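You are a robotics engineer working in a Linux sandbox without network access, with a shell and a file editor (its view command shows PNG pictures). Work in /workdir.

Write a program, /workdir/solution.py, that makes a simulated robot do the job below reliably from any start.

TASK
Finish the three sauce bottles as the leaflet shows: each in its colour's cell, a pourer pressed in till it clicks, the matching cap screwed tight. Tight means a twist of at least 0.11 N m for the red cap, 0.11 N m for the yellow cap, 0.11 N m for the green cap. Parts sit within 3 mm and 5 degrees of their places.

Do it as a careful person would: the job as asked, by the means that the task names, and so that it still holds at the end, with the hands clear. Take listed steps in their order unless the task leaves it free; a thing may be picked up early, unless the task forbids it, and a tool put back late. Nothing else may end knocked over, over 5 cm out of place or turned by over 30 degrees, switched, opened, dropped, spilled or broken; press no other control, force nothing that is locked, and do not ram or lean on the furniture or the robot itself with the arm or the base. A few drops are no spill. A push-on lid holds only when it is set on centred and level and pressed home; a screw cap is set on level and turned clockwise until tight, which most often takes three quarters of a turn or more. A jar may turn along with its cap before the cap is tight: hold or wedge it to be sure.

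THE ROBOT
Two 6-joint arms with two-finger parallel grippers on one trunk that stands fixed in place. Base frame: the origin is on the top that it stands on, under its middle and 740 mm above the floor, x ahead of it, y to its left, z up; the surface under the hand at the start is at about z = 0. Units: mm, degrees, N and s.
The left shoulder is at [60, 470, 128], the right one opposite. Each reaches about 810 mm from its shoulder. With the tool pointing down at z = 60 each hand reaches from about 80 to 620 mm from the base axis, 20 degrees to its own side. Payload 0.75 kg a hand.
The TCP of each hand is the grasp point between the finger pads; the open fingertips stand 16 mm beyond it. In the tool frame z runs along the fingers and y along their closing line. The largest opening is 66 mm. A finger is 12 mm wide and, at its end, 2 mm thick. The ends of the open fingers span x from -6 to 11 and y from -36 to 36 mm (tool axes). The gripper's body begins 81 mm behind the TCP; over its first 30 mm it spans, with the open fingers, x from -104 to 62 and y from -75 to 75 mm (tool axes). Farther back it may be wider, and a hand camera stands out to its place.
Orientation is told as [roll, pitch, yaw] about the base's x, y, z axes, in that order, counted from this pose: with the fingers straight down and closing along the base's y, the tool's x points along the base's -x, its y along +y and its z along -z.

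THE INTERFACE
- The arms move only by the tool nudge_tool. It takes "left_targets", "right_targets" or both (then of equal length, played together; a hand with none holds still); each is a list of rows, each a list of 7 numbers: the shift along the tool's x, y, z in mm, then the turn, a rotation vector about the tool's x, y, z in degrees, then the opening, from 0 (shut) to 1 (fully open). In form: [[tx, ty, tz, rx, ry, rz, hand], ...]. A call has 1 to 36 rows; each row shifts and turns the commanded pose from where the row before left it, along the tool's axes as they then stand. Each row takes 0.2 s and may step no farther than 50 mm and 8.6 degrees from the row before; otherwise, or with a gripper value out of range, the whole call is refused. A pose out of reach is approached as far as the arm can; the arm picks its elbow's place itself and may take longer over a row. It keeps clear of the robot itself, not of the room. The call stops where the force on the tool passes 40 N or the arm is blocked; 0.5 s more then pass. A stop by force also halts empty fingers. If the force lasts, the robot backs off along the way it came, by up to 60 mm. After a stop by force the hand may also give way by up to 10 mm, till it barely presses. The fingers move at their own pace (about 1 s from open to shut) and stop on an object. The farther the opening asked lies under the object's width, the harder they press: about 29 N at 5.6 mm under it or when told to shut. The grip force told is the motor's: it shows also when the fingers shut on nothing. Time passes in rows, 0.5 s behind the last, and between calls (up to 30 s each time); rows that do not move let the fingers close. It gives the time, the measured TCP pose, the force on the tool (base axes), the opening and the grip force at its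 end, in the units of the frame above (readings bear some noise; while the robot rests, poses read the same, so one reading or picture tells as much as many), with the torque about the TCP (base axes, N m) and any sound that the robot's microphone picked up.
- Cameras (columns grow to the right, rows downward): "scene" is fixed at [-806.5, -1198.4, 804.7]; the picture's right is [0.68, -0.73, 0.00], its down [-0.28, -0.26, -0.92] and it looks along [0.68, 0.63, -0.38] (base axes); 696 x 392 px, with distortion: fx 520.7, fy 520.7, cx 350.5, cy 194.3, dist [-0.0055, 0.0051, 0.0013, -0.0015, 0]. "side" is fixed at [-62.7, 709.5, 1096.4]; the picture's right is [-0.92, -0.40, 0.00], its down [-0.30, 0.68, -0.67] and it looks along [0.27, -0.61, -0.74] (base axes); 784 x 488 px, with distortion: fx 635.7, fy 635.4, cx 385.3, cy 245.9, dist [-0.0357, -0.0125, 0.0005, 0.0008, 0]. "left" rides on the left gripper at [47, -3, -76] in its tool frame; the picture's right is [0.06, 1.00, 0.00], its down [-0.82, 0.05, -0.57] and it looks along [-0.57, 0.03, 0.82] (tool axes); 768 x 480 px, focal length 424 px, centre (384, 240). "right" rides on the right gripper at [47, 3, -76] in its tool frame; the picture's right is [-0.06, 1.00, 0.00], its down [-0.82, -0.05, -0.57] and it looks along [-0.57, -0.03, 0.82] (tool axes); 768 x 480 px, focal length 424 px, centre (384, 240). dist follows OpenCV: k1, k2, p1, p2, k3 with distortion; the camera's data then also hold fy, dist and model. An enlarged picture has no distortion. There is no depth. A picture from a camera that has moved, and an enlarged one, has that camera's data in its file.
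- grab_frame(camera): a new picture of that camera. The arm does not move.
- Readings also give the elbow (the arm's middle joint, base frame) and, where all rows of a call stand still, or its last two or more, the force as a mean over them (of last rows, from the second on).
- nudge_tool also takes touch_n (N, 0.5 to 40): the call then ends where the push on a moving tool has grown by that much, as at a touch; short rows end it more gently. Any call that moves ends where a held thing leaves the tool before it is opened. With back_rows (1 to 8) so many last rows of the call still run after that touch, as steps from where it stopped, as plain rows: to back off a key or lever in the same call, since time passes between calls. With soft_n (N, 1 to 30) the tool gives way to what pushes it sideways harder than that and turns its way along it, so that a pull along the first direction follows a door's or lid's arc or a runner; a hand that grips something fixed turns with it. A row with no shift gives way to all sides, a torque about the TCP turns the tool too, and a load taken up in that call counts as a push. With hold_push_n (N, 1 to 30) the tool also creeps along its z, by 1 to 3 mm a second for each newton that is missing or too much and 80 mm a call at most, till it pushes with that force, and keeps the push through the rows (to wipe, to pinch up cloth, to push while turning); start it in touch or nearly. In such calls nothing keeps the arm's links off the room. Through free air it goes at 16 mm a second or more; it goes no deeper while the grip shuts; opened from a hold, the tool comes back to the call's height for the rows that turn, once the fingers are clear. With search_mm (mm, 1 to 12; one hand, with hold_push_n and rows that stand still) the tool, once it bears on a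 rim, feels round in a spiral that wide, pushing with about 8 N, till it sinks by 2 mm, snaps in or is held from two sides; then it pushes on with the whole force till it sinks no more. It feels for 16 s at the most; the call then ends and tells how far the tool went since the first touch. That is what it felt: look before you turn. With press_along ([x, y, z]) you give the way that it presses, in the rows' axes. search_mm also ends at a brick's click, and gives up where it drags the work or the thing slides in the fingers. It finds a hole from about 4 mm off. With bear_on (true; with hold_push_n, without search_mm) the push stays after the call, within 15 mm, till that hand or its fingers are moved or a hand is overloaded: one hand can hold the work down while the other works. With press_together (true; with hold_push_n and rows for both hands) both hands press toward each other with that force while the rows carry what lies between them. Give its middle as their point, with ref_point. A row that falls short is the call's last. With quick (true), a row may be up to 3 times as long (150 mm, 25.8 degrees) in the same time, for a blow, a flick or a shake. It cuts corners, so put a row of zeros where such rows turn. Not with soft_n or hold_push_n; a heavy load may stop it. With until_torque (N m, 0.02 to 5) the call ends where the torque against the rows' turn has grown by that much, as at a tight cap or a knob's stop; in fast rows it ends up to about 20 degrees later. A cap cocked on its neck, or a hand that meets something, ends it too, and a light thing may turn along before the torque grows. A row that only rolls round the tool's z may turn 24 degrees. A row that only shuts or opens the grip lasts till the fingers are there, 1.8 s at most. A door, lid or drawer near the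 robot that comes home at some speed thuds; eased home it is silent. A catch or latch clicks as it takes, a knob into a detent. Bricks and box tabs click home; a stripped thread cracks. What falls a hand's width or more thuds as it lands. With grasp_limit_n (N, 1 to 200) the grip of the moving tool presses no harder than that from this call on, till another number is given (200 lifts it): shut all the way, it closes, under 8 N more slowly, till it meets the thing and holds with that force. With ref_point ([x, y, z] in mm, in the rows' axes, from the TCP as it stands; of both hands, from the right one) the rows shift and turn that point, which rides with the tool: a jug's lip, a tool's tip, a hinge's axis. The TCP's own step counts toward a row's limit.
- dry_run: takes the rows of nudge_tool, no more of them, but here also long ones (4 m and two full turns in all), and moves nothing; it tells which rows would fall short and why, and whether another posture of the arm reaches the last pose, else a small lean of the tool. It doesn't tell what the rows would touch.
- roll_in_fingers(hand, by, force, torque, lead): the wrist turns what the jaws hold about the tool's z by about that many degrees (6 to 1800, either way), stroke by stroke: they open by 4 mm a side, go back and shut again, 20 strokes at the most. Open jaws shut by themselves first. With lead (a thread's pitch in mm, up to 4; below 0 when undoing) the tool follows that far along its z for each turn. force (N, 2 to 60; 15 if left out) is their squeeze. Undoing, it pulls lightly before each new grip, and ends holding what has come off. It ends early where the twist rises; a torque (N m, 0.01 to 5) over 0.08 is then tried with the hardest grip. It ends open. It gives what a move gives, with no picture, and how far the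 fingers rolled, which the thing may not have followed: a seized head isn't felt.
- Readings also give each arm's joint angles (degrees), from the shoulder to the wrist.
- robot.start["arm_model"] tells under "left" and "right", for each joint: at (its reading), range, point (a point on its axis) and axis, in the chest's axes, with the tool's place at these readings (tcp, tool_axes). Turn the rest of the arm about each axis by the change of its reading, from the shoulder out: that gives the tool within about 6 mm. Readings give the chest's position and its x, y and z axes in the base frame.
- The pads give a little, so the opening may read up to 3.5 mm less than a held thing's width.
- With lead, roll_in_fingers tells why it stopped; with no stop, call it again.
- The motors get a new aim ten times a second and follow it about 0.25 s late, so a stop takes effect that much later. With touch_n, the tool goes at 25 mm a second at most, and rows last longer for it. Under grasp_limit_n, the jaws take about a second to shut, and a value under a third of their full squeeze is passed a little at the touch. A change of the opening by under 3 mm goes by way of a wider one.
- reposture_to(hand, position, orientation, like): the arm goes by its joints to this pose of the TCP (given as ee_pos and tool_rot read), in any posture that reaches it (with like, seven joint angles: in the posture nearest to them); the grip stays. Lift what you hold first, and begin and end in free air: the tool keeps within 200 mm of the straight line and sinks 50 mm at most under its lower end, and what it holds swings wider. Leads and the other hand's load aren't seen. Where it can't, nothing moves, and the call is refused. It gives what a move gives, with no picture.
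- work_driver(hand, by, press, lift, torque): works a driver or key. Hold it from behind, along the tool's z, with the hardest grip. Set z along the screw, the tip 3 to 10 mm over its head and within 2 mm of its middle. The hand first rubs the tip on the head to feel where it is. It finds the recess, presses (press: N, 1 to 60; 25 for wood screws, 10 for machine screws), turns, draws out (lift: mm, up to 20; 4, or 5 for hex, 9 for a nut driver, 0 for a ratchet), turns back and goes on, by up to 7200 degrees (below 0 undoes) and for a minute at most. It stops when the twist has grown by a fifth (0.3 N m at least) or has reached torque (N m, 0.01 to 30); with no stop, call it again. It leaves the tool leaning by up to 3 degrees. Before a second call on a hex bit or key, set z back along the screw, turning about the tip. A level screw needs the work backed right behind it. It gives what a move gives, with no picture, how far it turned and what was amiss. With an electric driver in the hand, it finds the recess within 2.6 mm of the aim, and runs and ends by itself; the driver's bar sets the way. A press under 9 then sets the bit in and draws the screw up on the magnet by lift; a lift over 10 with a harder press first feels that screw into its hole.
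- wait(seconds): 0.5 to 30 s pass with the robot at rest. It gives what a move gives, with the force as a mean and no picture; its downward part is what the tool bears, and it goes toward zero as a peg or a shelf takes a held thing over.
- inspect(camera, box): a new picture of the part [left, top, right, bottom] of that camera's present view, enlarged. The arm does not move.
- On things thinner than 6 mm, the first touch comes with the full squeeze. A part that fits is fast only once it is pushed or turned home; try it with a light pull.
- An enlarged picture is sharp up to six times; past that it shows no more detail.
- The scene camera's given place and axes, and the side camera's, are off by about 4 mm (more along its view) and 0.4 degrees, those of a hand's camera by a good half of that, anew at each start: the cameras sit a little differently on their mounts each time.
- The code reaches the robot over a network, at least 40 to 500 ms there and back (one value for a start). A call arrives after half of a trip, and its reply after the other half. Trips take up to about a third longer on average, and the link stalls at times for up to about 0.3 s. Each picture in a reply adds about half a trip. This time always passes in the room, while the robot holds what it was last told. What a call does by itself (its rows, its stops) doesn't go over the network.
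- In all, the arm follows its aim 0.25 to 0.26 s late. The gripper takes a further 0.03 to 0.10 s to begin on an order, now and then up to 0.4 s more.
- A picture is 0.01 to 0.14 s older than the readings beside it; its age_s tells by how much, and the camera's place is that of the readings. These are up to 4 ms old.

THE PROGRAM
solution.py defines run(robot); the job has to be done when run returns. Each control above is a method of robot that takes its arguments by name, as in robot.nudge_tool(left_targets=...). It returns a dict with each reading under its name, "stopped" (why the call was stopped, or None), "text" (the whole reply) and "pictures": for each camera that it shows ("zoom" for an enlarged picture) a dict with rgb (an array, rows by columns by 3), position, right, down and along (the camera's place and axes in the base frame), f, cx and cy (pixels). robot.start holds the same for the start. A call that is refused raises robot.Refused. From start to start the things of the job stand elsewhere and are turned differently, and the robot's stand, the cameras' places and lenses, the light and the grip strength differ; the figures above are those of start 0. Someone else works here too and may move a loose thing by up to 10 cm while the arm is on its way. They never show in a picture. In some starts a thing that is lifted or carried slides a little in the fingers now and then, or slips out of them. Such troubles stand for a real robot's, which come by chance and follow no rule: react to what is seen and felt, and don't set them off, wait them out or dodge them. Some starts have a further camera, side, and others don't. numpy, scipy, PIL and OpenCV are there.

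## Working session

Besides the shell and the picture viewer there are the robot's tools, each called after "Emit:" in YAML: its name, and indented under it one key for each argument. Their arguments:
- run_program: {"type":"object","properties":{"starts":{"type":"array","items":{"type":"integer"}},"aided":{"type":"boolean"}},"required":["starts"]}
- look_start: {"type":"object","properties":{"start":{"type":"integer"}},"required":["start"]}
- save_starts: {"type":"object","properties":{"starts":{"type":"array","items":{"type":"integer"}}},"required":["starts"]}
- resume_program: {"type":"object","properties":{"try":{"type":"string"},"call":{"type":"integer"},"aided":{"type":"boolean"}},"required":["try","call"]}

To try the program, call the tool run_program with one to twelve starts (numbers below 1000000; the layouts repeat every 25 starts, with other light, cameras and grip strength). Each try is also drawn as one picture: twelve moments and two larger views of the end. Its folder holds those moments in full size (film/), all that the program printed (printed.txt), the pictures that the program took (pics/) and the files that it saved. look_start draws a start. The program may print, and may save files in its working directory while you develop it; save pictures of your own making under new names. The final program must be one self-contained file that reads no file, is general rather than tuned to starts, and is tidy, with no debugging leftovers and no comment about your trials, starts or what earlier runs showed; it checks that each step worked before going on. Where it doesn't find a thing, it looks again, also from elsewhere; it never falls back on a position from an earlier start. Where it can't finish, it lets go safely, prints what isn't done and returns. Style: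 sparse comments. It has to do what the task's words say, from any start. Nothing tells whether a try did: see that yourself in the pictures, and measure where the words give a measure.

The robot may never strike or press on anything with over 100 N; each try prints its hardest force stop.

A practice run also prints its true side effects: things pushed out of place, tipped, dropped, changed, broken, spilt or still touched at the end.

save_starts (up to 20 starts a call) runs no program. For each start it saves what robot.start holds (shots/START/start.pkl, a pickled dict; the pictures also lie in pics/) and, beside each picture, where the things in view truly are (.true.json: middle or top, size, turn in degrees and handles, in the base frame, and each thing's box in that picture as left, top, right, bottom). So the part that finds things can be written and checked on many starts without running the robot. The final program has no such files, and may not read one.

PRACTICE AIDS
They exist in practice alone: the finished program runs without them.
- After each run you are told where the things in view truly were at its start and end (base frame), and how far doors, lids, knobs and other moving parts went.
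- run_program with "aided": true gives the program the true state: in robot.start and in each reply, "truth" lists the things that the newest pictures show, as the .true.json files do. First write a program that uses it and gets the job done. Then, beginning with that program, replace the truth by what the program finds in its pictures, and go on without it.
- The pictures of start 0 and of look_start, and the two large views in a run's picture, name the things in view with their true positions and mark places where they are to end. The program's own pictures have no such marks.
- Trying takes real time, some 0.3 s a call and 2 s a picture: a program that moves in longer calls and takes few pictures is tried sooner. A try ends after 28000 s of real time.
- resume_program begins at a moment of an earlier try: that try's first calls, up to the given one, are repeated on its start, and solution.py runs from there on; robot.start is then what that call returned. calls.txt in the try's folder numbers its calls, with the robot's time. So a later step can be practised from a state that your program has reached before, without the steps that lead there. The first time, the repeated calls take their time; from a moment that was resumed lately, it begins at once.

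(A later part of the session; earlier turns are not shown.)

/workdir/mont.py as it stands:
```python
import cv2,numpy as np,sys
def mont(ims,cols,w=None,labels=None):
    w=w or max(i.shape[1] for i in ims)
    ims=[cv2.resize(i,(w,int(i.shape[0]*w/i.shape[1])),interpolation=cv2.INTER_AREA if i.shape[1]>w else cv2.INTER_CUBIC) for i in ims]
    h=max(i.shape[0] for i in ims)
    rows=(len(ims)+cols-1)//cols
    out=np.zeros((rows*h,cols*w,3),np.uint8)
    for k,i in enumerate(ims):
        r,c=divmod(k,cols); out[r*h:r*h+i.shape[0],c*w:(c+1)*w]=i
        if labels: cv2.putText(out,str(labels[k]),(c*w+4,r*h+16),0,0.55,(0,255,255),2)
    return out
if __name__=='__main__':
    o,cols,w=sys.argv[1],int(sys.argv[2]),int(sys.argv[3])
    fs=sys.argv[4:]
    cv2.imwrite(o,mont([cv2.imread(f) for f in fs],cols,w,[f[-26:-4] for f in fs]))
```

View /workdir/v/a.png

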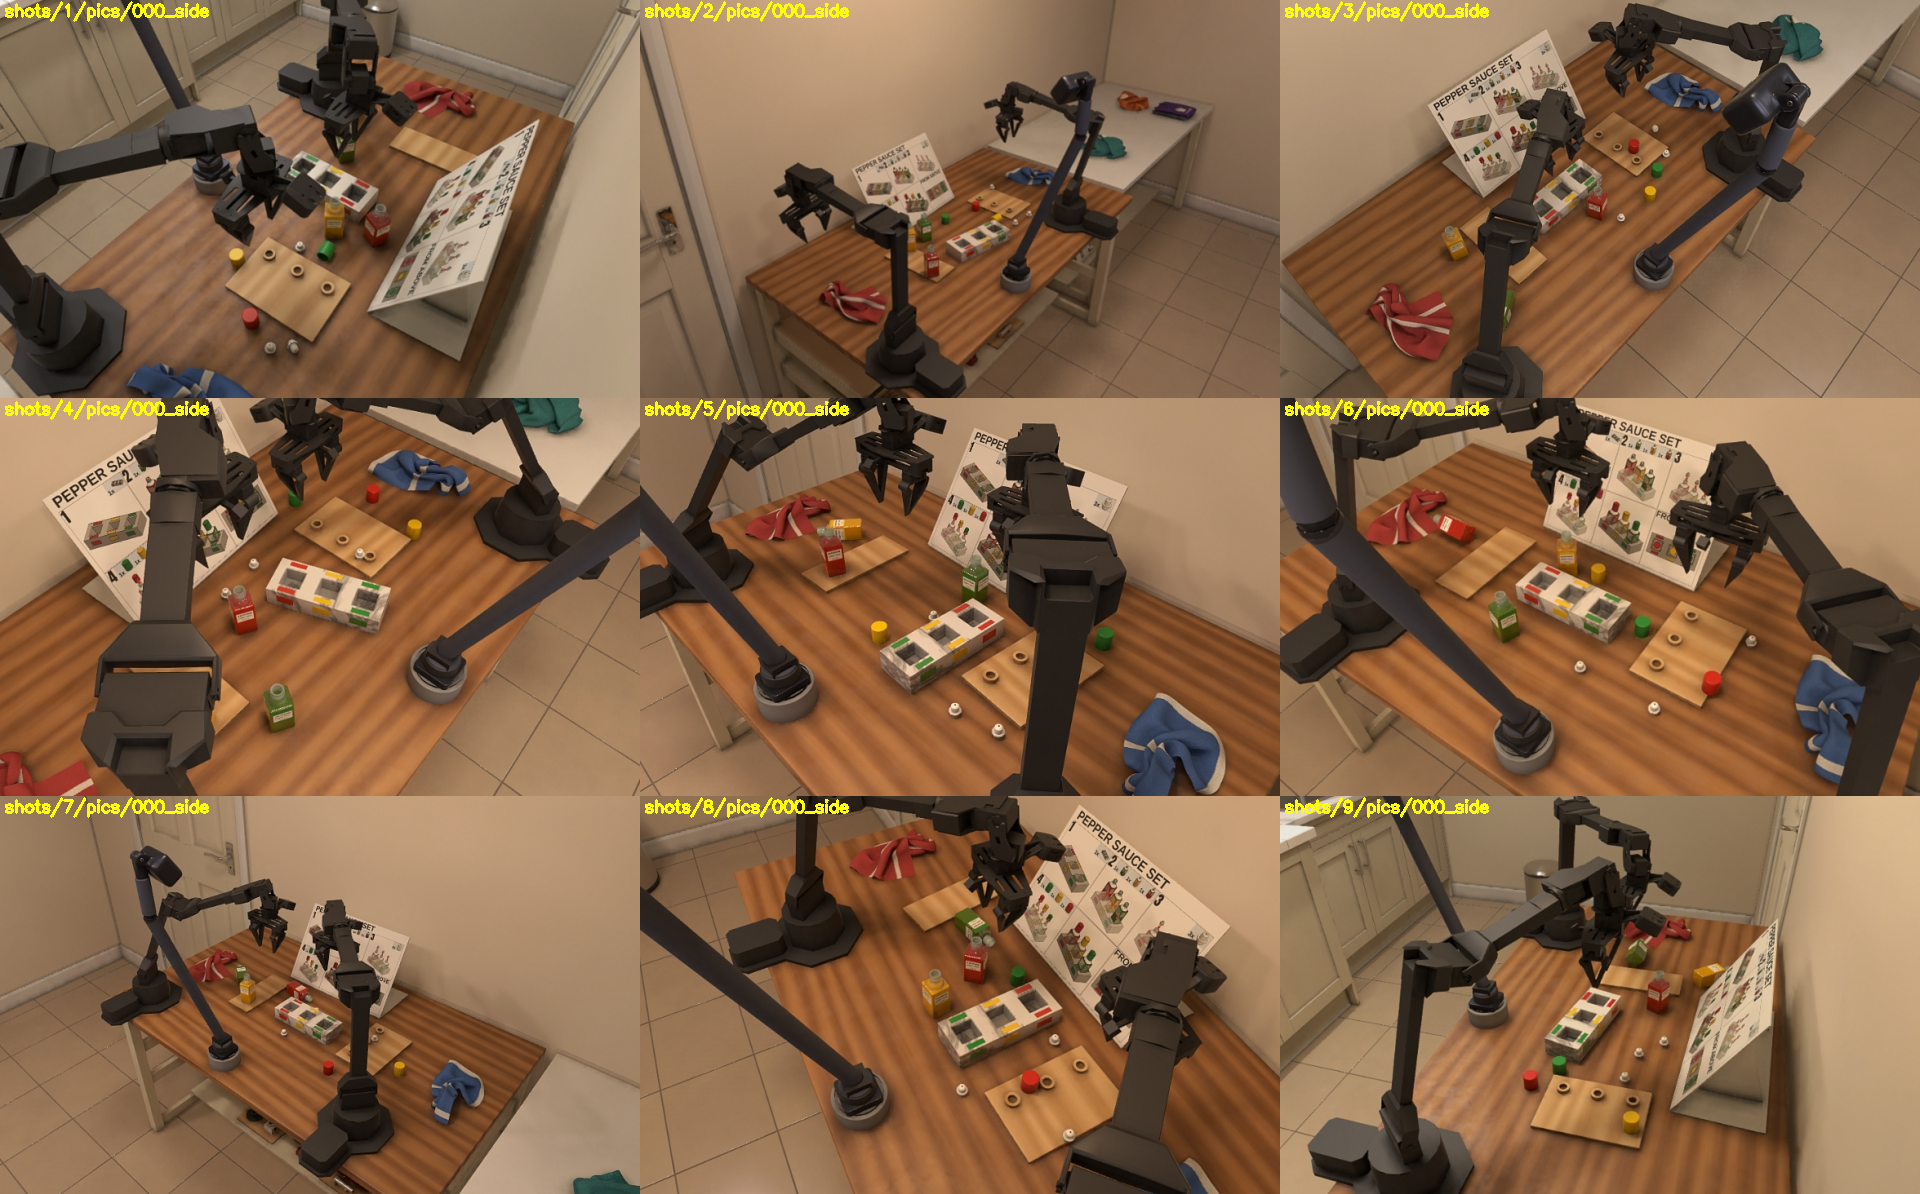

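```bash
cd /workdir; python3 mont.py v/a.png 3 640 shots/{1,2,3,4,5,6}/pics/000_{left,right}.png; python3 mont.py v/b.png 3 640 shots/{7,8,9,10,11,14}/pics/000_{left,right}.png
```

```text
(no output)
```

View /workdir/v/a.png

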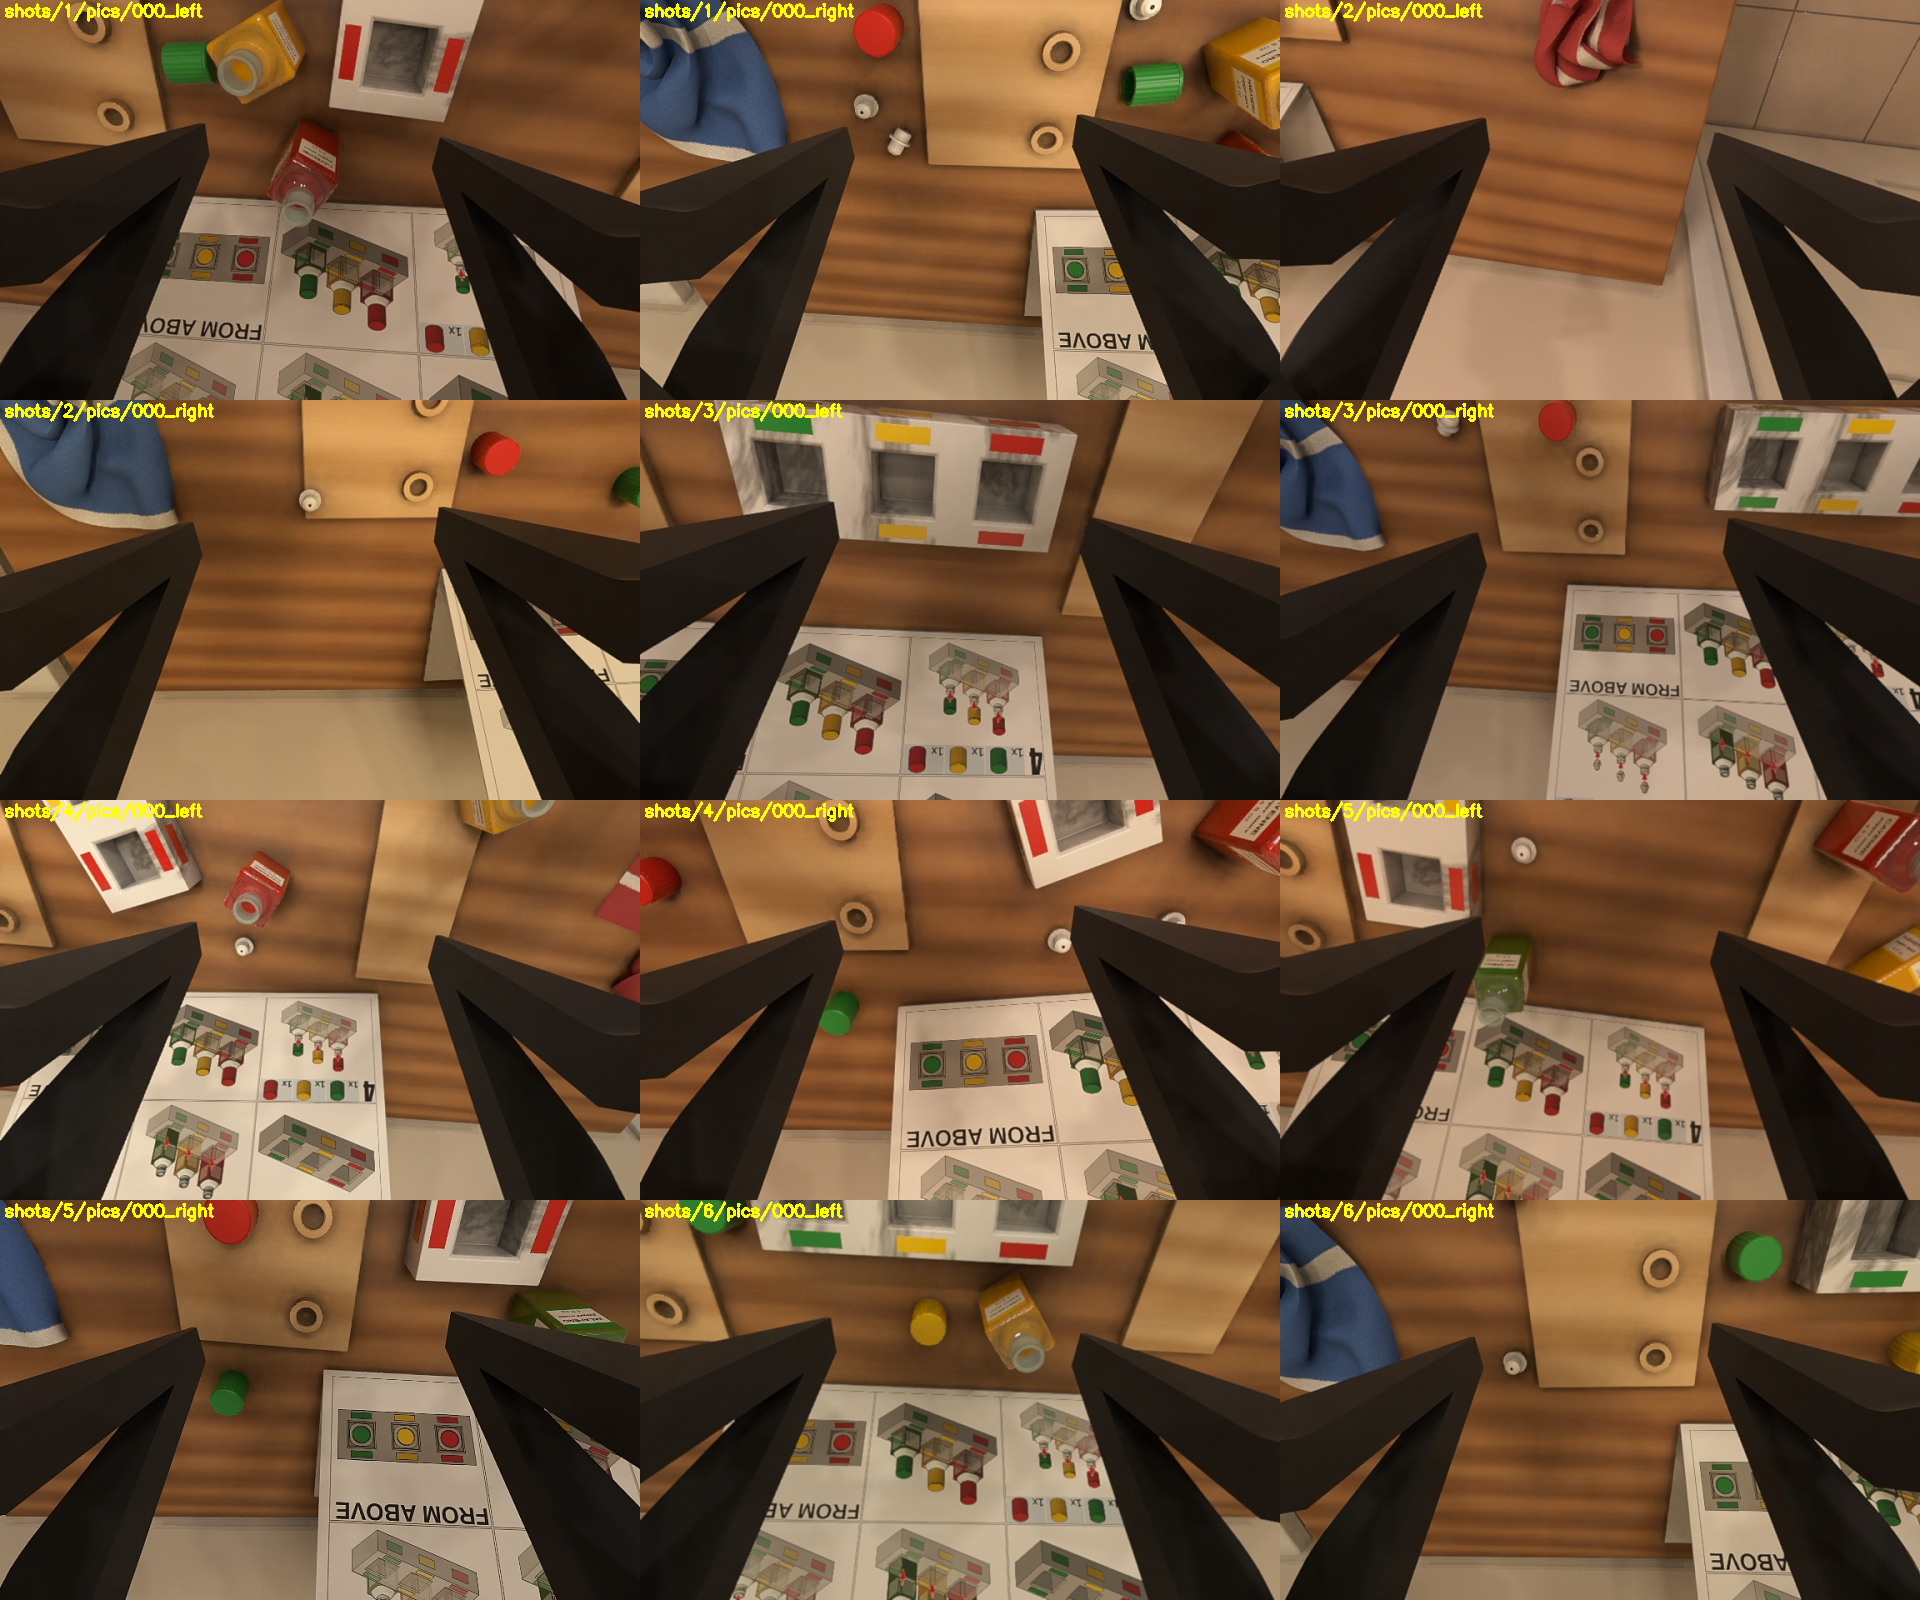

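View /workdir/v/b.png

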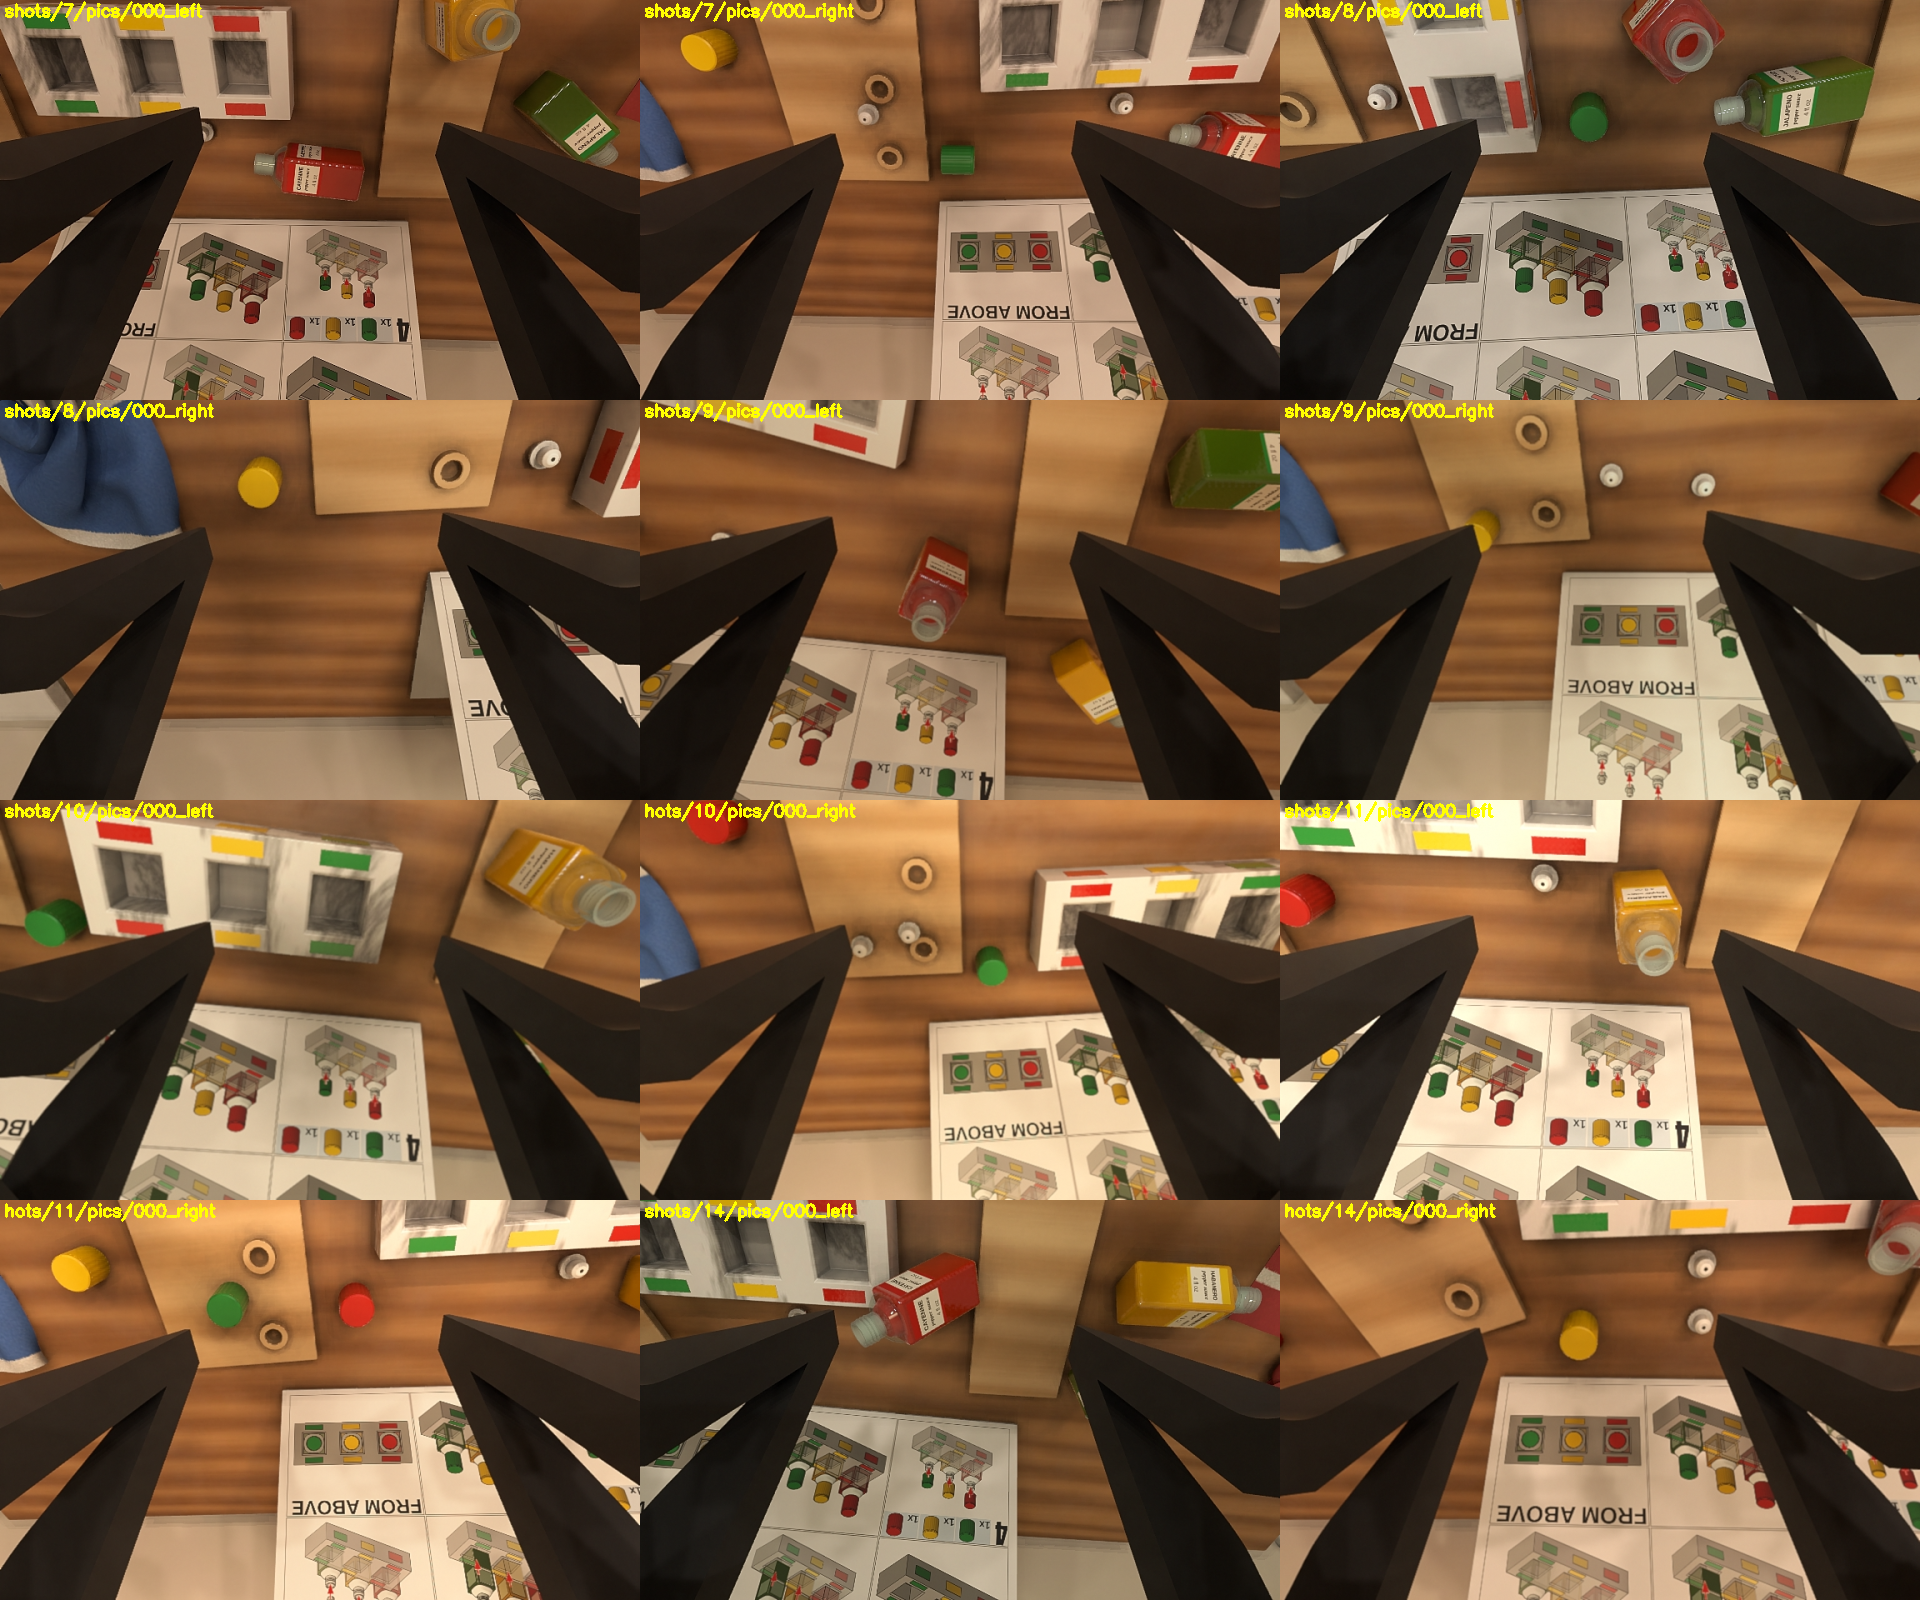

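```bash
cd /workdir; cat > solution.py <<'E'
import numpy as np, time, pickle
def run(robot):
    print(dir(robot))
    t=time.time()
    r=robot.nudge_tool(left_targets=[[0,0,-10,0,-5,0,1]]*5)
    print(time.time()-t); t=time.time()
    print(r['text']); print(r.keys(), r['pictures'].keys())
    print(r.get('truth'))
    r=robot.grab_frame(camera='left')
    print(time.time()-t); t=time.time()
    print(r['text']); print(r.keys(), r['pictures'].keys())
    r=robot.inspect(camera='left',box=[0,100,500,420])
    print(r['text']); print(r.keys(), r['pictures'].keys())
    print({k:v for k,v in r['pictures']['zoom'].items() if k!='rgb'}, r['pictures']['zoom']['rgb'].shape)
    r=robot.inspect(camera='side',box=[120,100,340,350])
    print(r['text'])
    r=robot.inspect(camera='side',box=[170,300,430,400])
    r=robot.inspect(camera='right',box=[690,0,768,70])
    print({k:v for k,v in r['pictures']['zoom'].items() if k!='rgb'}, r['pictures']['zoom']['rgb'].shape)
    r=robot.dry_run(left_targets=[[0,300,0,0,0,0,1],[0,0,150,0,0,0,1],[0,-700,0,0,0,0,1]])
    print(r)
    r=robot.wait(seconds=0.5)
    print(r['text']); print(r.keys())
    r=robot.nudge_tool(left_targets=[[0,0,0,0,0,0,0.5]]*5,right_targets=[[0,0,0,0,0,0,0.0]]*5)
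    print(r['text']); print(r.keys(), r['pictures'].keys())
E
```

```text
(no output)
```

Emit:
run_program:
  starts: [0]
  aided: true

```text
start 0: the program ran to its end; ended at 6 s after 9 calls; force stops 0; side effects: none; picture: runs/003_start0/film.png
truly, at the start (base frame, mm): marble caddy middle [340.0, 35.0, 23.0], turned -179.0 degrees; red sauce bottle middle [374.0, 193.0, 66.0], turned 134.0 degrees; yellow sauce bottle middle [513.0, 222.0, 56.0], turned 130.0 degrees; green sauce bottle middle [192.0, 73.0, 21.0], turned -118.0 degrees; white pourer middle [175.0, -244.0, 12.0], turned -118.0 degrees; red cap middle [203.0, -117.0, 18.0], turned 59.0 degrees; white pourer middle [452.0, -410.0, 9.0], turned 175.0 degrees; yellow cap middle [380.0, -322.0, 28.0], turned -70.0 degrees; white pourer middle [400.0, -39.0, 12.0], turned 168.0 degrees; green cap middle [314.0, -196.0, 22.0], turned -114.0 degrees; cap board middle [340.0, -290.0, 10.0], turned -90.0 degrees; bottle board middle [322.0, 208.0, 5.0], turned -89.0 degrees; pepper sauce leaflet middle [612.0, -36.0, 133.0], turned -91.0 degrees; blue dish cloth middle [331.0, -572.0, 19.0]
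truly, at the end (base frame, mm): marble caddy middle [340.0, 35.0, 23.0], turned -179.0 degrees; red sauce bottle middle [374.0, 193.0, 66.0], turned 134.0 degrees; yellow sauce bottle middle [513.0, 222.0, 56.0], turned 130.0 degrees; green sauce bottle middle [192.0, 73.0, 21.0], turned -118.0 degrees; white pourer middle [175.0, -244.0, 12.0], turned -118.0 degrees; red cap middle [203.0, -117.0, 18.0], turned 59.0 degrees; white pourer middle [452.0, -410.0, 9.0], turned 175.0 degrees; yellow cap middle [380.0, -322.0, 28.0], turned -70.0 degrees; white pourer middle [400.0, -39.0, 12.0], turned 168.0 degrees; green cap middle [314.0, -196.0, 22.0], turned -114.0 degrees; cap board middle [340.0, -290.0, 10.0], turned -90.0 degrees; bottle board middle [322.0, 208.0, 5.0], turned -89.0 degrees; pepper sauce leaflet middle [612.0, -36.0, 133.0], turned -91.0 degrees; blue dish cloth middle [331.0, -572.0, 19.0]
 -0.9]
left_force: [4.4, -15.8, 8.3]
left_mean force: [5.85, -16.06, 8.85]
left_ft_torque: [0.25, 0.21, 0.05]
left_finger_gap: 65.7
left_gripper_force: 0.0
left_joint angles: [72.0, 18.0, 0.0, 53.3, -23.7, 101.3, 65.1]
left_elbow: [106.5, 329.2, 393.4]
right_ee_pos: [367.2, -267.8, 255.1]
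right_tool_rot: [-0.3, 0.5, 0.0]
right_force: [1.5, 1.5, 1.6]
right_mean force: [1.4, 1.51, 1.48]
right_ft_torque: [-0.06, -0.04, -0.03]
right_finger_gap: 65.8
right_gripper_force: 0.0
right_joint angles: [33.3, 2.2, 0.0, 82.2, 0.1, 96.2, 33.3]
right_elbow: [120.6, -430.7, 426.0]
chest position: [-0.0, 0.1, 127.8]
chest axes: [[1.0, 0.0, 0.0], [0.0, 1.0, 0.0], [0.0, 0.0, 1.0]]
dict_keys(['stopped', 'text', 'clock', 'left_ee_pos', 'left_tool_rot', 'left_force', 'left_mean force', 'left_ft_torque', 'left_finger_gap', 'left_gripper_force', 'left_joint angles', 'left_elbow', 'right_ee_pos', 'right_tool_rot', 'right_force', 'right_mean force', 'right_ft_torque', 'right_finger_gap', 'right_gripper_force', 'right_joint angles', 'right_elbow', 'chest position', 'chest axes', 'truth', 'pictures'])
clock: 5.8
left_ee_pos: [274.7, 63.1, 309.6]
left_tool_rot: [1.8, -24.4, -1.0]
left_force: [3.8, -13.0, 6.1]
left_mean force: [5.06, -15.16, 7.88]
left_ft_torque: [0.21, 0.2, 0.07]
left_finger_gap: 33.0
left_gripper_force: 0.1
left_joint angles: [72.2, 17.8, 0.0, 53.5, -24.1, 101.2, 65.2]
left_elbow: [106.6, 327.4, 393.6]
right_ee_pos: [367.4, -267.9, 255.4]
right_tool_rot: [-0.3, 0.4, 0.0]
right_force: [-5.5, -3.4, -5.4]
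right_mean force: [-4.77, -2.48, -4.56]
right_ft_torque: [0.13, -0.3, -0.02]
right_finger_gap: 0.3
right_gripper_force: 22.8
right_joint angles: [33.3, 2.3, 0.0, 82.1, 0.0, 96.2, 33.3]
right_elbow: [120.6, -430.7, 426.0]
left joints allow a turn about the tool's z of: [240.0, -110.0]
right joints allow a turn about the tool's z of: [140.0, -200.0]
chest position: [-0.0, 0.1, 127.8]
chest axes: [[1.0, 0.0, 0.0], [0.0, 1.0, 0.0], [0.0, 0.0, 1.0]]
dict_keys(['stopped', 'text', 'clock', 'left_ee_pos', 'left_tool_rot', 'left_force', 'left_mean force', 'left_ft_torque', 'left_finger_gap', 'left_gripper_force', 'left_joint angles', 'left_elbow', 'right_ee_pos', 'right_tool_rot', 'right_force', 'right_mean force', 'right_ft_torque', 'right_finger_gap', 'right_gripper_force', 'right_joint angles', 'right_elbow', "left joints allow a turn about the tool's z of", "right joints allow a turn about the tool's z of", 'chest position', 'chest axes', 'truth', 'pictures']) dict_keys([])
```

```bash
cd /workdir; ls -R runs; cat runs/003_start0/calls.txt; cut -c1-400 runs/003_start0/printed.txt | head -150
```

```text
runs:
003_start0

runs/003_start0:
calls.txt
film
film.png
pics
printed.txt
solution.py

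runs/003_start0/film:
00_0s.png
01_0s.png
02_0s.png
03_6s.png
04_6s.png
05_6s.png
06_6s.png
07_6s.png
08_6s.png
09_6s.png
10_6s.png
11_6s.png

runs/003_start0/pics:
000_left.json
000_left.png
000_right.json
000_right.png
000_scene.json
000_scene.png
000_side.json
000_side.png
002_left.json
002_left.png
003_zoom.json
003_zoom.png
004_zoom.json
004_zoom.png
005_zoom.json
005_zoom.png
006_zoom.json
006_zoom.png
1 1.6 s nudge_tool
2 1.7 s grab_frame
3 1.8 s inspect
4 2.0 s inspect
5 2.1 s inspect
6 2.2 s inspect
7 2.4 s dry_run
8 3.4 s wait
9 5.8 s nudge_tool
['Refused', '__class__', '__delattr__', '__dict__', '__dir__', '__doc__', '__eq__', '__firstlineno__', '__format__', '__ge__', '__getattr__', '__getattribute__', '__getstate__', '__gt__', '__hash__', '__init__', '__init_subclass__', '__le__', '__lt__', '__module__', '__ne__', '__new__', '__reduce__', '__reduce_ex__', '__repr__', '__setattr__', '__sizeof__', '__static_attributes__', '__str__', '__s
0.8778188228607178
clock: 1.6
left_ee_pos: [275.2, 63.1, 308.6]
left_tool_rot: [1.7, -23.7, -0.9]
left_force: [6.2, -14.5, 7.9]
left_ft_torque: [0.23, 0.24, 0.08]
left_finger_gap: 65.7
left_gripper_force: 0.0
left_joint angles: [71.8, 18.0, 0.0, 53.2, -23.3, 101.4, 65.1]
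left_elbow: [106.3, 328.4, 395.8]
right_ee_pos: [367.2, -267.7, 255.2]
right_tool_rot: [-0.3, 0.5, 0.0]
right_force: [2.2, 0.8, 1.9]
right_ft_torque: [-0.1, -0.01, 0.0]
right_finger_gap: 65.8
right_gripper_force: 0.0
right_joint angles: [33.4, 2.2, 0.0, 82.1, 0.0, 96.2, 33.3]
right_elbow: [120.6, -430.7, 426.0]
left joints allow a turn about the tool's z of: [240.0, -110.0]
chest position: [-0.0, 0.1, 127.8]
chest axes: [[1.0, 0.0, 0.0], [0.0, 1.0, 0.0], [0.0, 0.0, 1.0]]
dict_keys(['stopped', 'text', 'clock', 'left_ee_pos', 'left_tool_rot', 'left_force', 'left_ft_torque', 'left_finger_gap', 'left_gripper_force', 'left_joint angles', 'left_elbow', 'right_ee_pos', 'right_tool_rot', 'right_force', 'right_ft_torque', 'right_finger_gap', 'right_gripper_force', 'right_joint angles', 'right_elbow', "left joints allow a turn about the tool's z of", 'chest position', 'ches
[{'name': 'marble caddy', 'centre': [340.0, 35.0, 23.0], 'size': [232.0, 88.0, 46.0], 'yaw': -179.0, 'tilt': 0, 'foot_top_z': [0.0, 46.0]}, {'name': 'red sauce bottle', 'centre': [374.0, 193.0, 66.0], 'size': [42.0, 42.0, 112.0], 'yaw': 134.0, 'tilt': 0, 'foot_top_z': [10.0, 122.0]}, {'name': 'yellow sauce bottle', 'centre': [513.0, 222.0, 56.0], 'size': [42.0, 42.0, 112.0], 'yaw': 130.0, 'tilt': 
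0.9419097900390625
taken
dict_keys(['stopped', 'text', 'taken', 'truth', 'pictures']) dict_keys(['left'])
1.50 times; it has an f, cx and cy of its own
dict_keys(['stopped', 'text', '1.50 times; it has an f, cx and cy of its own', 'truth', 'pictures']) dict_keys(['zoom'])
{'position': array([202. ,  59.2, 358.9]), 'right': array([-0.0507,  0.9987,  0.0027]), 'down': array([0.513 , 0.0238, 0.8581]), 'along': array([ 0.8569,  0.0449, -0.5136]), 'f': 636.8, 'cx': 576.0, 'cy': 210.0, 'age_s': 0.052} (480, 768, 3)
1.93 times; it has an f, cx and cy of its own
{'position': array([ 321.6, -263.8,  330.2]), 'right': array([ 0.0599,  0.9982, -0.0067]), 'down': array([ 0.8214, -0.0455,  0.5684]), 'along': array([ 0.5672, -0.0395, -0.8227]), 'f': 2910.9, 'cx': -1865.1, 'cy': 1645.7, 'age_s': 0.024} (480, 768, 3)
{'stopped': None, 'text': 'left hand would fall short: row 3 (row 3: the arm is stretched; short by 279.0 mm and 0.0 degrees; no clear posture reaches the last pose from here)', 'left hand would fall short': 'row 3 (row 3: the arm is stretched; short by 279.0 mm and 0.0 degrees; no clear posture reaches the last pose from here)', 'truth': [{'name': 'marble caddy', 'centre': [340.0, 35.0, 23.0], 's
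clock: 3.4
left_ee_pos: [275.3, 62.9, 309.2]
left_tool_rot: [1.8, -24.0, -0.9]
left_force: [4.4, -15.8, 8.3]
left_mean force: [5.85, -16.06, 8.85]
left_ft_torque: [0.25, 0.21, 0.05]
left_finger_gap: 65.7
left_gripper_force: 0.0
left_joint angles: [72.0, 18.0, 0.0, 53.3, -23.7, 101.3, 65.1]
left_elbow: [106.5, 329.2, 393.4]
right_ee_pos: [367.2, -267.8, 255.1]
right_tool_rot: [-0.3, 0.5, 0.0]
right_force: [1.5, 1.5, 1.6]
right_mean force: [1.4, 1.51, 1.48]
right_ft_torque: [-0.06, -0.04, -0.03]
right_finger_gap: 65.8
right_gripper_force: 0.0
right_joint angles: [33.3, 2.2, 0.0, 82.2, 0.1, 96.2, 33.3]
right_elbow: [120.6, -430.7, 426.0]
chest position: [-0.0, 0.1, 127.8]
chest axes: [[1.0, 0.0, 0.0], [0.0, 1.0, 0.0], [0.0, 0.0, 1.0]]
dict_keys(['stopped', 'text', 'clock', 'left_ee_pos', 'left_tool_rot', 'left_force', 'left_mean force', 'left_ft_torque', 'left_finger_gap', 'left_gripper_force', 'left_joint angles', 'left_elbow', 'right_ee_pos', 'right_tool_rot', 'right_force', 'right_mean force', 'right_ft_torque', 'right_finger_gap', 'right_gripper_force', 'right_joint angles', 'right_elbow', 'chest position', 'chest axes', 't
clock: 5.8
left_ee_pos: [274.7, 63.1, 309.6]
left_tool_rot: [1.8, -24.4, -1.0]
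left_force: [3.8, -13.0, 6.1]
left_mean force: [5.06, -15.16, 7.88]
left_ft_torque: [0.21, 0.2, 0.07]
left_finger_gap: 33.0
left_gripper_force: 0.1
left_joint angles: [72.2, 17.8, 0.0, 53.5, -24.1, 101.2, 65.2]
left_elbow: [106.6, 327.4, 393.6]
right_ee_pos: [367.4, -267.9, 255.4]
right_tool_rot: [-0.3, 0.4, 0.0]
right_force: [-5.5, -3.4, -5.4]
right_mean force: [-4.77, -2.48, -4.56]
right_ft_torque: [0.13, -0.3, -0.02]
right_finger_gap: 0.3
right_gripper_force: 22.8
right_joint angles: [33.3, 2.3, 0.0, 82.1, 0.0, 96.2, 33.3]
right_elbow: [120.6, -430.7, 426.0]
left joints allow a turn about the tool's z of: [240.0, -110.0]
right joints allow a turn about the tool's z of: [140.0, -200.0]
chest position: [-0.0, 0.1, 127.8]
chest axes: [[1.0, 0.0, 0.0], [0.0, 1.0, 0.0], [0.0, 0.0, 1.0]]
dict_keys(['stopped', 'text', 'clock', 'left_ee_pos', 'left_tool_rot', 'left_force', 'left_mean force', 'left_ft_torque', 'left_finger_gap', 'left_gripper_force', 'left_joint angles', 'left_elbow', 'right_ee_pos', 'right_tool_rot', 'right_force', 'right_mean force', 'right_ft_torque', 'right_finger_gap', 'right_gripper_force', 'right_joint angles', 'right_elbow', "left joints allow a turn about th
```

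```bash
cd /workdir; python3 -c "
import cv2
from mont import mont
p='runs/003_start0/pics/'
ims=[cv2.imread(p+f) for f in ['002_left.png','003_zoom.png','004_zoom.png','006_zoom.png']]
ims[0]=ims[0][::-1,::-1];ims[1]=ims[1][::-1,::-1]
cv2.imwrite('v/a.png',mont(ims,2,900))"
```

```text
(no output)
```

View /workdir/v/a.png

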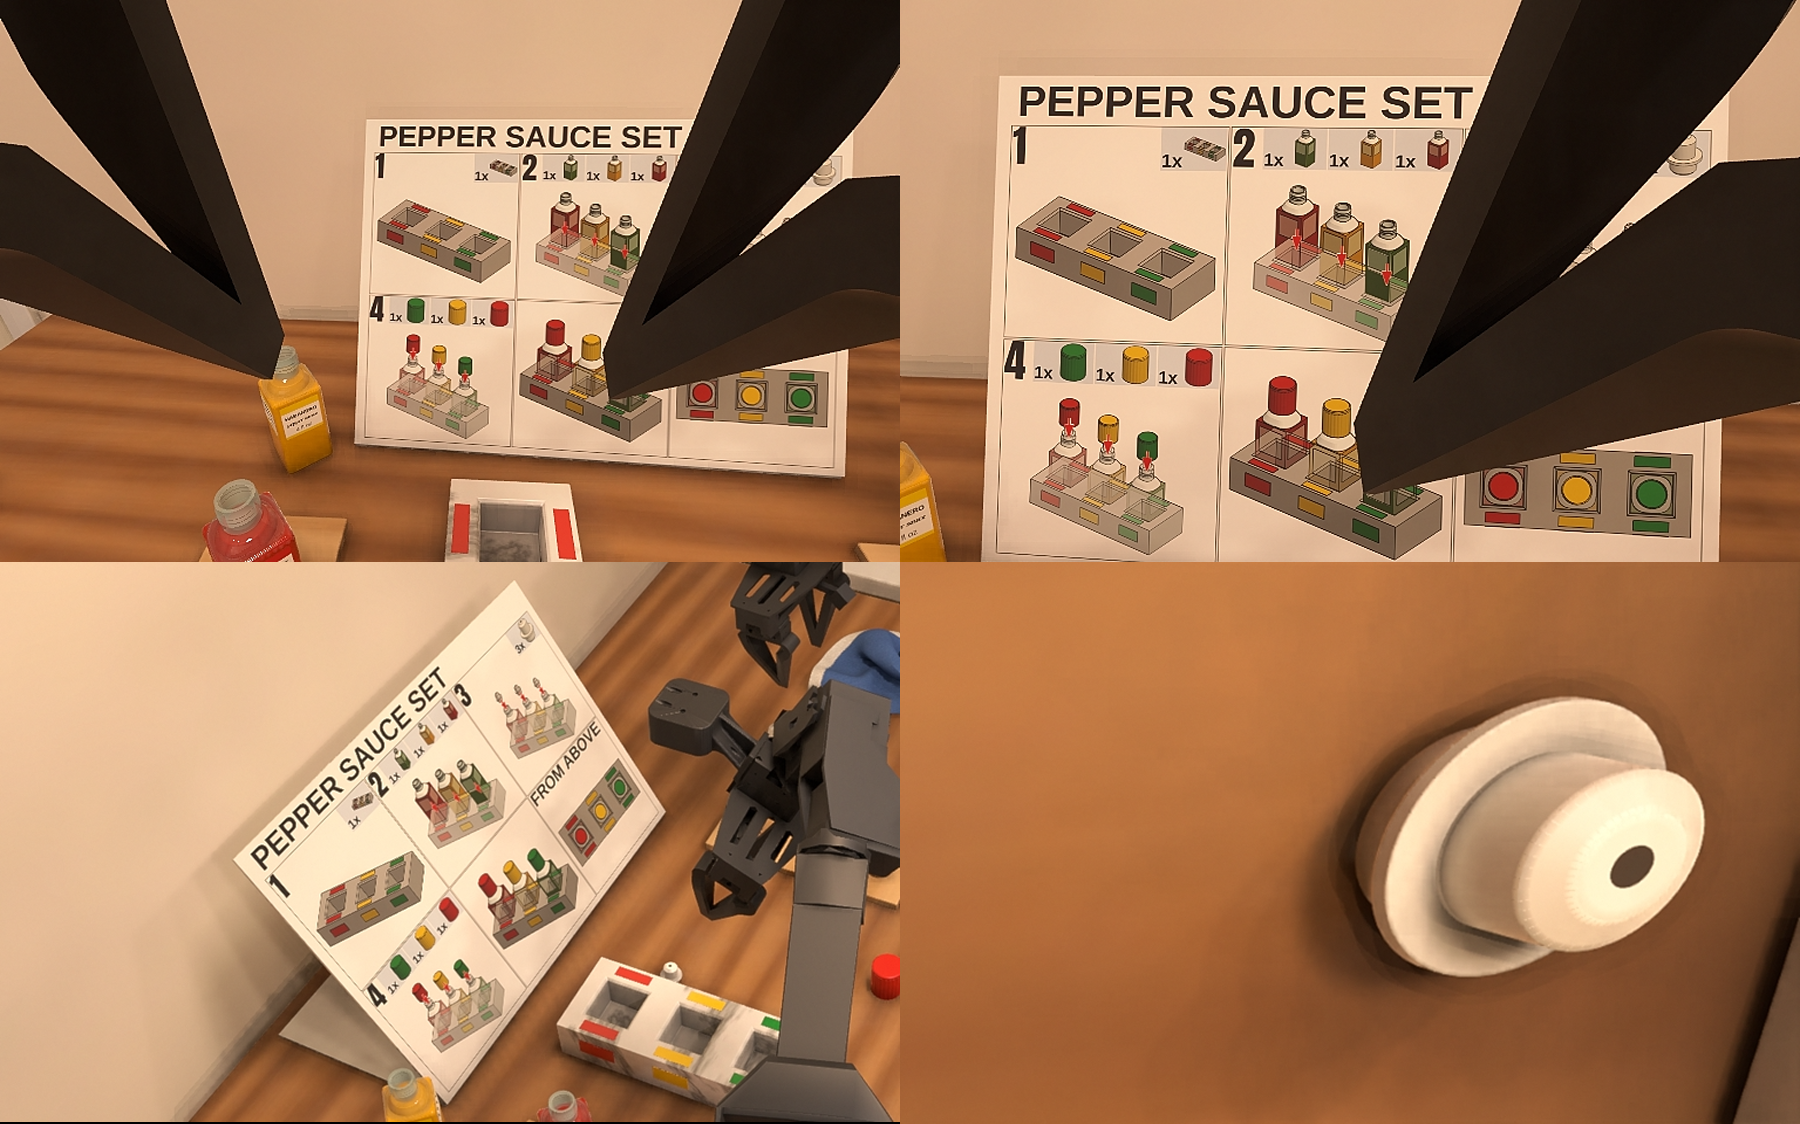

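```bash
cd /workdir; mkdir -p exp; cat > exp/base.py <<'E'
import numpy as np, time, pickle, cv2
from scipy.spatial.transform import Rotation as Rot
R0=np.diag([-1.,1,-1])
def rpy2R(r): return Rot.from_euler('xyz',r,degrees=True).as_matrix()@R0
def R2rpy(R): return Rot.from_matrix(R@R0).as_euler('xyz',degrees=True)
def rv(v): return Rot.from_rotvec(np.asarray(v,float),degrees=True).as_matrix()
def lg(R): return Rot.from_matrix(R).as_rotvec(degrees=True)
def Rz(a): return rv([0,0,a])
def Ry(a): return rv([0,a,0])
def Rx(a): return rv([a,0,0])
SH={'left':np.array([60,470,128.]),'right':np.array([60,-470,128.])}
def fk(side,q):
    s=-1 if side=='left' else 1
    A=Rz(s*q[0]); B=A@Ry(q[1]); e=SH[side]+B@[60,0,300]
    C=B@Ry(q[3]-90); w=e+C@[300,0,0]
    D=C@Rx(q[4])@Ry(q[5])@Rx(q[6]*s)
    return w+D@[199.7,0,0], D@np.array([[0,0,1],[0,1,0],[-1,0,0.]])
class Arm:
    def __init__(s,robot,side,log):
        s.r=robot;s.side=side;s.log=log
        s.read(robot.start); s.p=s.mp.copy(); s.R=s.mR.copy(); s.g=1.
    def read(s,r):
        s.last=r
        s.mp=np.array(r[s.side+'_ee_pos'],float); s.mR=rpy2R(r[s.side+'_tool_rot']); s.q=np.array(r[s.side+'_joint angles'],float)
    def rows(s,p,R,g,step=40,astep=8):
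        d=lg(s.R.T@R); n=int(max(1,np.ceil(np.linalg.norm(p-s.p)/step),np.ceil(np.linalg.norm(d)/astep)))
        out=[]; Rc=s.R
        for i in range(n):
            out.append([*(Rc.T@(p-s.p)/n).tolist(),*(d/n).tolist(),g]); Rc=Rc@rv(d/n)
        s.p=np.array(p,float); s.R=R.copy(); s.g=g
        return out
    def go(s,p,R=None,g=None,step=40,astep=8,hold=0,**kw):
        R=s.R if R is None else R; g=s.g if g is None else g
        rows=s.rows(np.array(p,float),R,g,step,astep)+[[0,0,0,0,0,0,g]]*hold
        while rows:
            r=s.r.nudge_tool(**{s.side+'_targets':rows[:36]},**kw); rows=rows[36:]
            s.read(r)
            if r['stopped']: print('STOP',r['stopped']); break
        return r
    def snap(s,tag=''):
        r=s.r.grab_frame(camera=s.side); p=r['pictures'][s.side]
        s.log.append(dict(side=s.side,tag=tag,cp=s.p.copy(),cR=s.R.copy(),mp=s.mp.copy(),mR=s.mR.copy(),q=s.q.copy(),g=s.g,pic={k:v for k,v in p.items() if k!='rgb'},png=cv2.imencode('.png',p['rgb'][...,::-1])[1],truth=r.get('truth'),force=s.last[s.side+'_force']))
        return p
E
python3 - <<'E'
import sys; sys.path.insert(0,'/workdir/exp')
from base import *
for s in range(6):
    d=pickle.load(open(f'/workdir/shots/{s}/start.pkl','rb'))
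    for side in ('left','right'):
        p,R=fk(side,d['arm_model'][side]['at'])
        pic=d['pictures'][side]; Rm=rpy2R(d[side+'_tool_rot'])
        C=np.c_[pic['right'],pic['down'],pic['along']]
        print(side,(p-d[side+'_ee_pos']).round(1),lg(R.T@Rm).round(1),(R.T@(pic['position']-p)).round(1),lg(R.T@C).round(2))
E
cat > exp/e1.py <<'E'
def run(robot):
    log=[]; rng=np.random.default_rng(1)
    cad=[t for t in robot.start['truth'] if 'caddy' in t['name']][0]
    c=np.array(cad['centre'])+[0,0,23]
    A={s:Arm(robot,s,log) for s in SH}
    for s in A: A[s].snap('start')
    for s,a in A.items():
        sg=1 if s=='left' else -1
        a.go([280,sg*380,280],R0)
    for s,a in A.items():
        sg=1 if s=='left' else -1
        az=np.degrees(np.arctan2(*(c-SH[s])[1::-1]))
        n=0
        while n<22:
            yaw=az+rng.uniform(-100,100)
            R=Rz(az)@Ry(rng.uniform(-30,10))@Rx(rng.uniform(-15,15))@Rz(yaw-az)@R0
            h=rng.uniform(170,280)
            d=R@np.array([-0.33,0,0.94]); cam=c+np.r_[rng.uniform(-30,30,2),0]-d*(h+76-46)/-d[2]
            p=cam-R@[47,0,-76]
            w=p-R[:,2]*200
            if np.linalg.norm(w-SH[s])>590 or p[0]>400 or p[0]<170: continue
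            a.go(p,R,hold=2); a.snap('rand'); n+=1
            print(s,(a.mp-a.p).round(1),lg(a.mR@a.R.T).round(1),a.last[s+'_force'])
        a.go([280,sg*380,280],R0)
    pickle.dump((log,robot.start['truth']),open('log.pkl','wb'))
E
cat exp/base.py exp/e1.py > solution.py
```

```text
left [ 0.7  0.1 -0. ] [0.  0.1 0. ] [ 47.4  -2.4 -75.7] [-27.87 -26.48  83.64]
right [ 0.3  0.2 -0.1] [-0.  -0.1  0.1] [ 46.5   3.3 -74.7] [-26.84 -28.63  90.24]
left [ 0.3 -0.3  0. ] [ 0.1  0.  -0. ] [ 47.3  -2.4 -75.7] [-27.95 -26.48  83.6 ]
right [ 0.3  0.4 -0.1] [-0.  -0.1  0.1] [ 48.1   2.9 -74.8] [-26.79 -28.59  90.25]
left [ 0.5  0.  -0.1] [-0.  -0.1 -0. ] [ 47.3  -2.9 -75.7] [-28.14 -26.38  83.57]
right [0.5 0.  0.1] [ 0.  -0.1  0. ] [ 46.9   2.1 -74.8] [-26.88 -28.51  90.24]
left [ 0.3 -0.5 -0.3] [-0.  0. -0.] [ 47.2  -2.6 -75.8] [-27.99 -26.47  83.56]
right [ 0.1  0.2 -0.1] [-0.  -0.1  0. ] [ 47.7   1.8 -74.5] [-26.81 -28.62  90.22]
left [ 0.  -0.6  0.1] [-0.1 -0.1 -0.1] [ 47.6  -2.5 -75.6] [-28.19 -26.44  83.56]
right [ 0.1  0.3 -0.3] [-0.  -0.   0.1] [ 48.5   2.7 -74.8] [-26.87 -28.56  90.25]
left [-0.1 -0.5 -0.3] [-0.  -0.1 -0.1] [ 46.9  -2.4 -75.7] [-28.22 -26.48  83.63]
right [0.3 0.4 0.1] [ 0.  -0.1  0. ] [ 46.7   1.8 -74.9] [-26.92 -28.55  90.33]
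```

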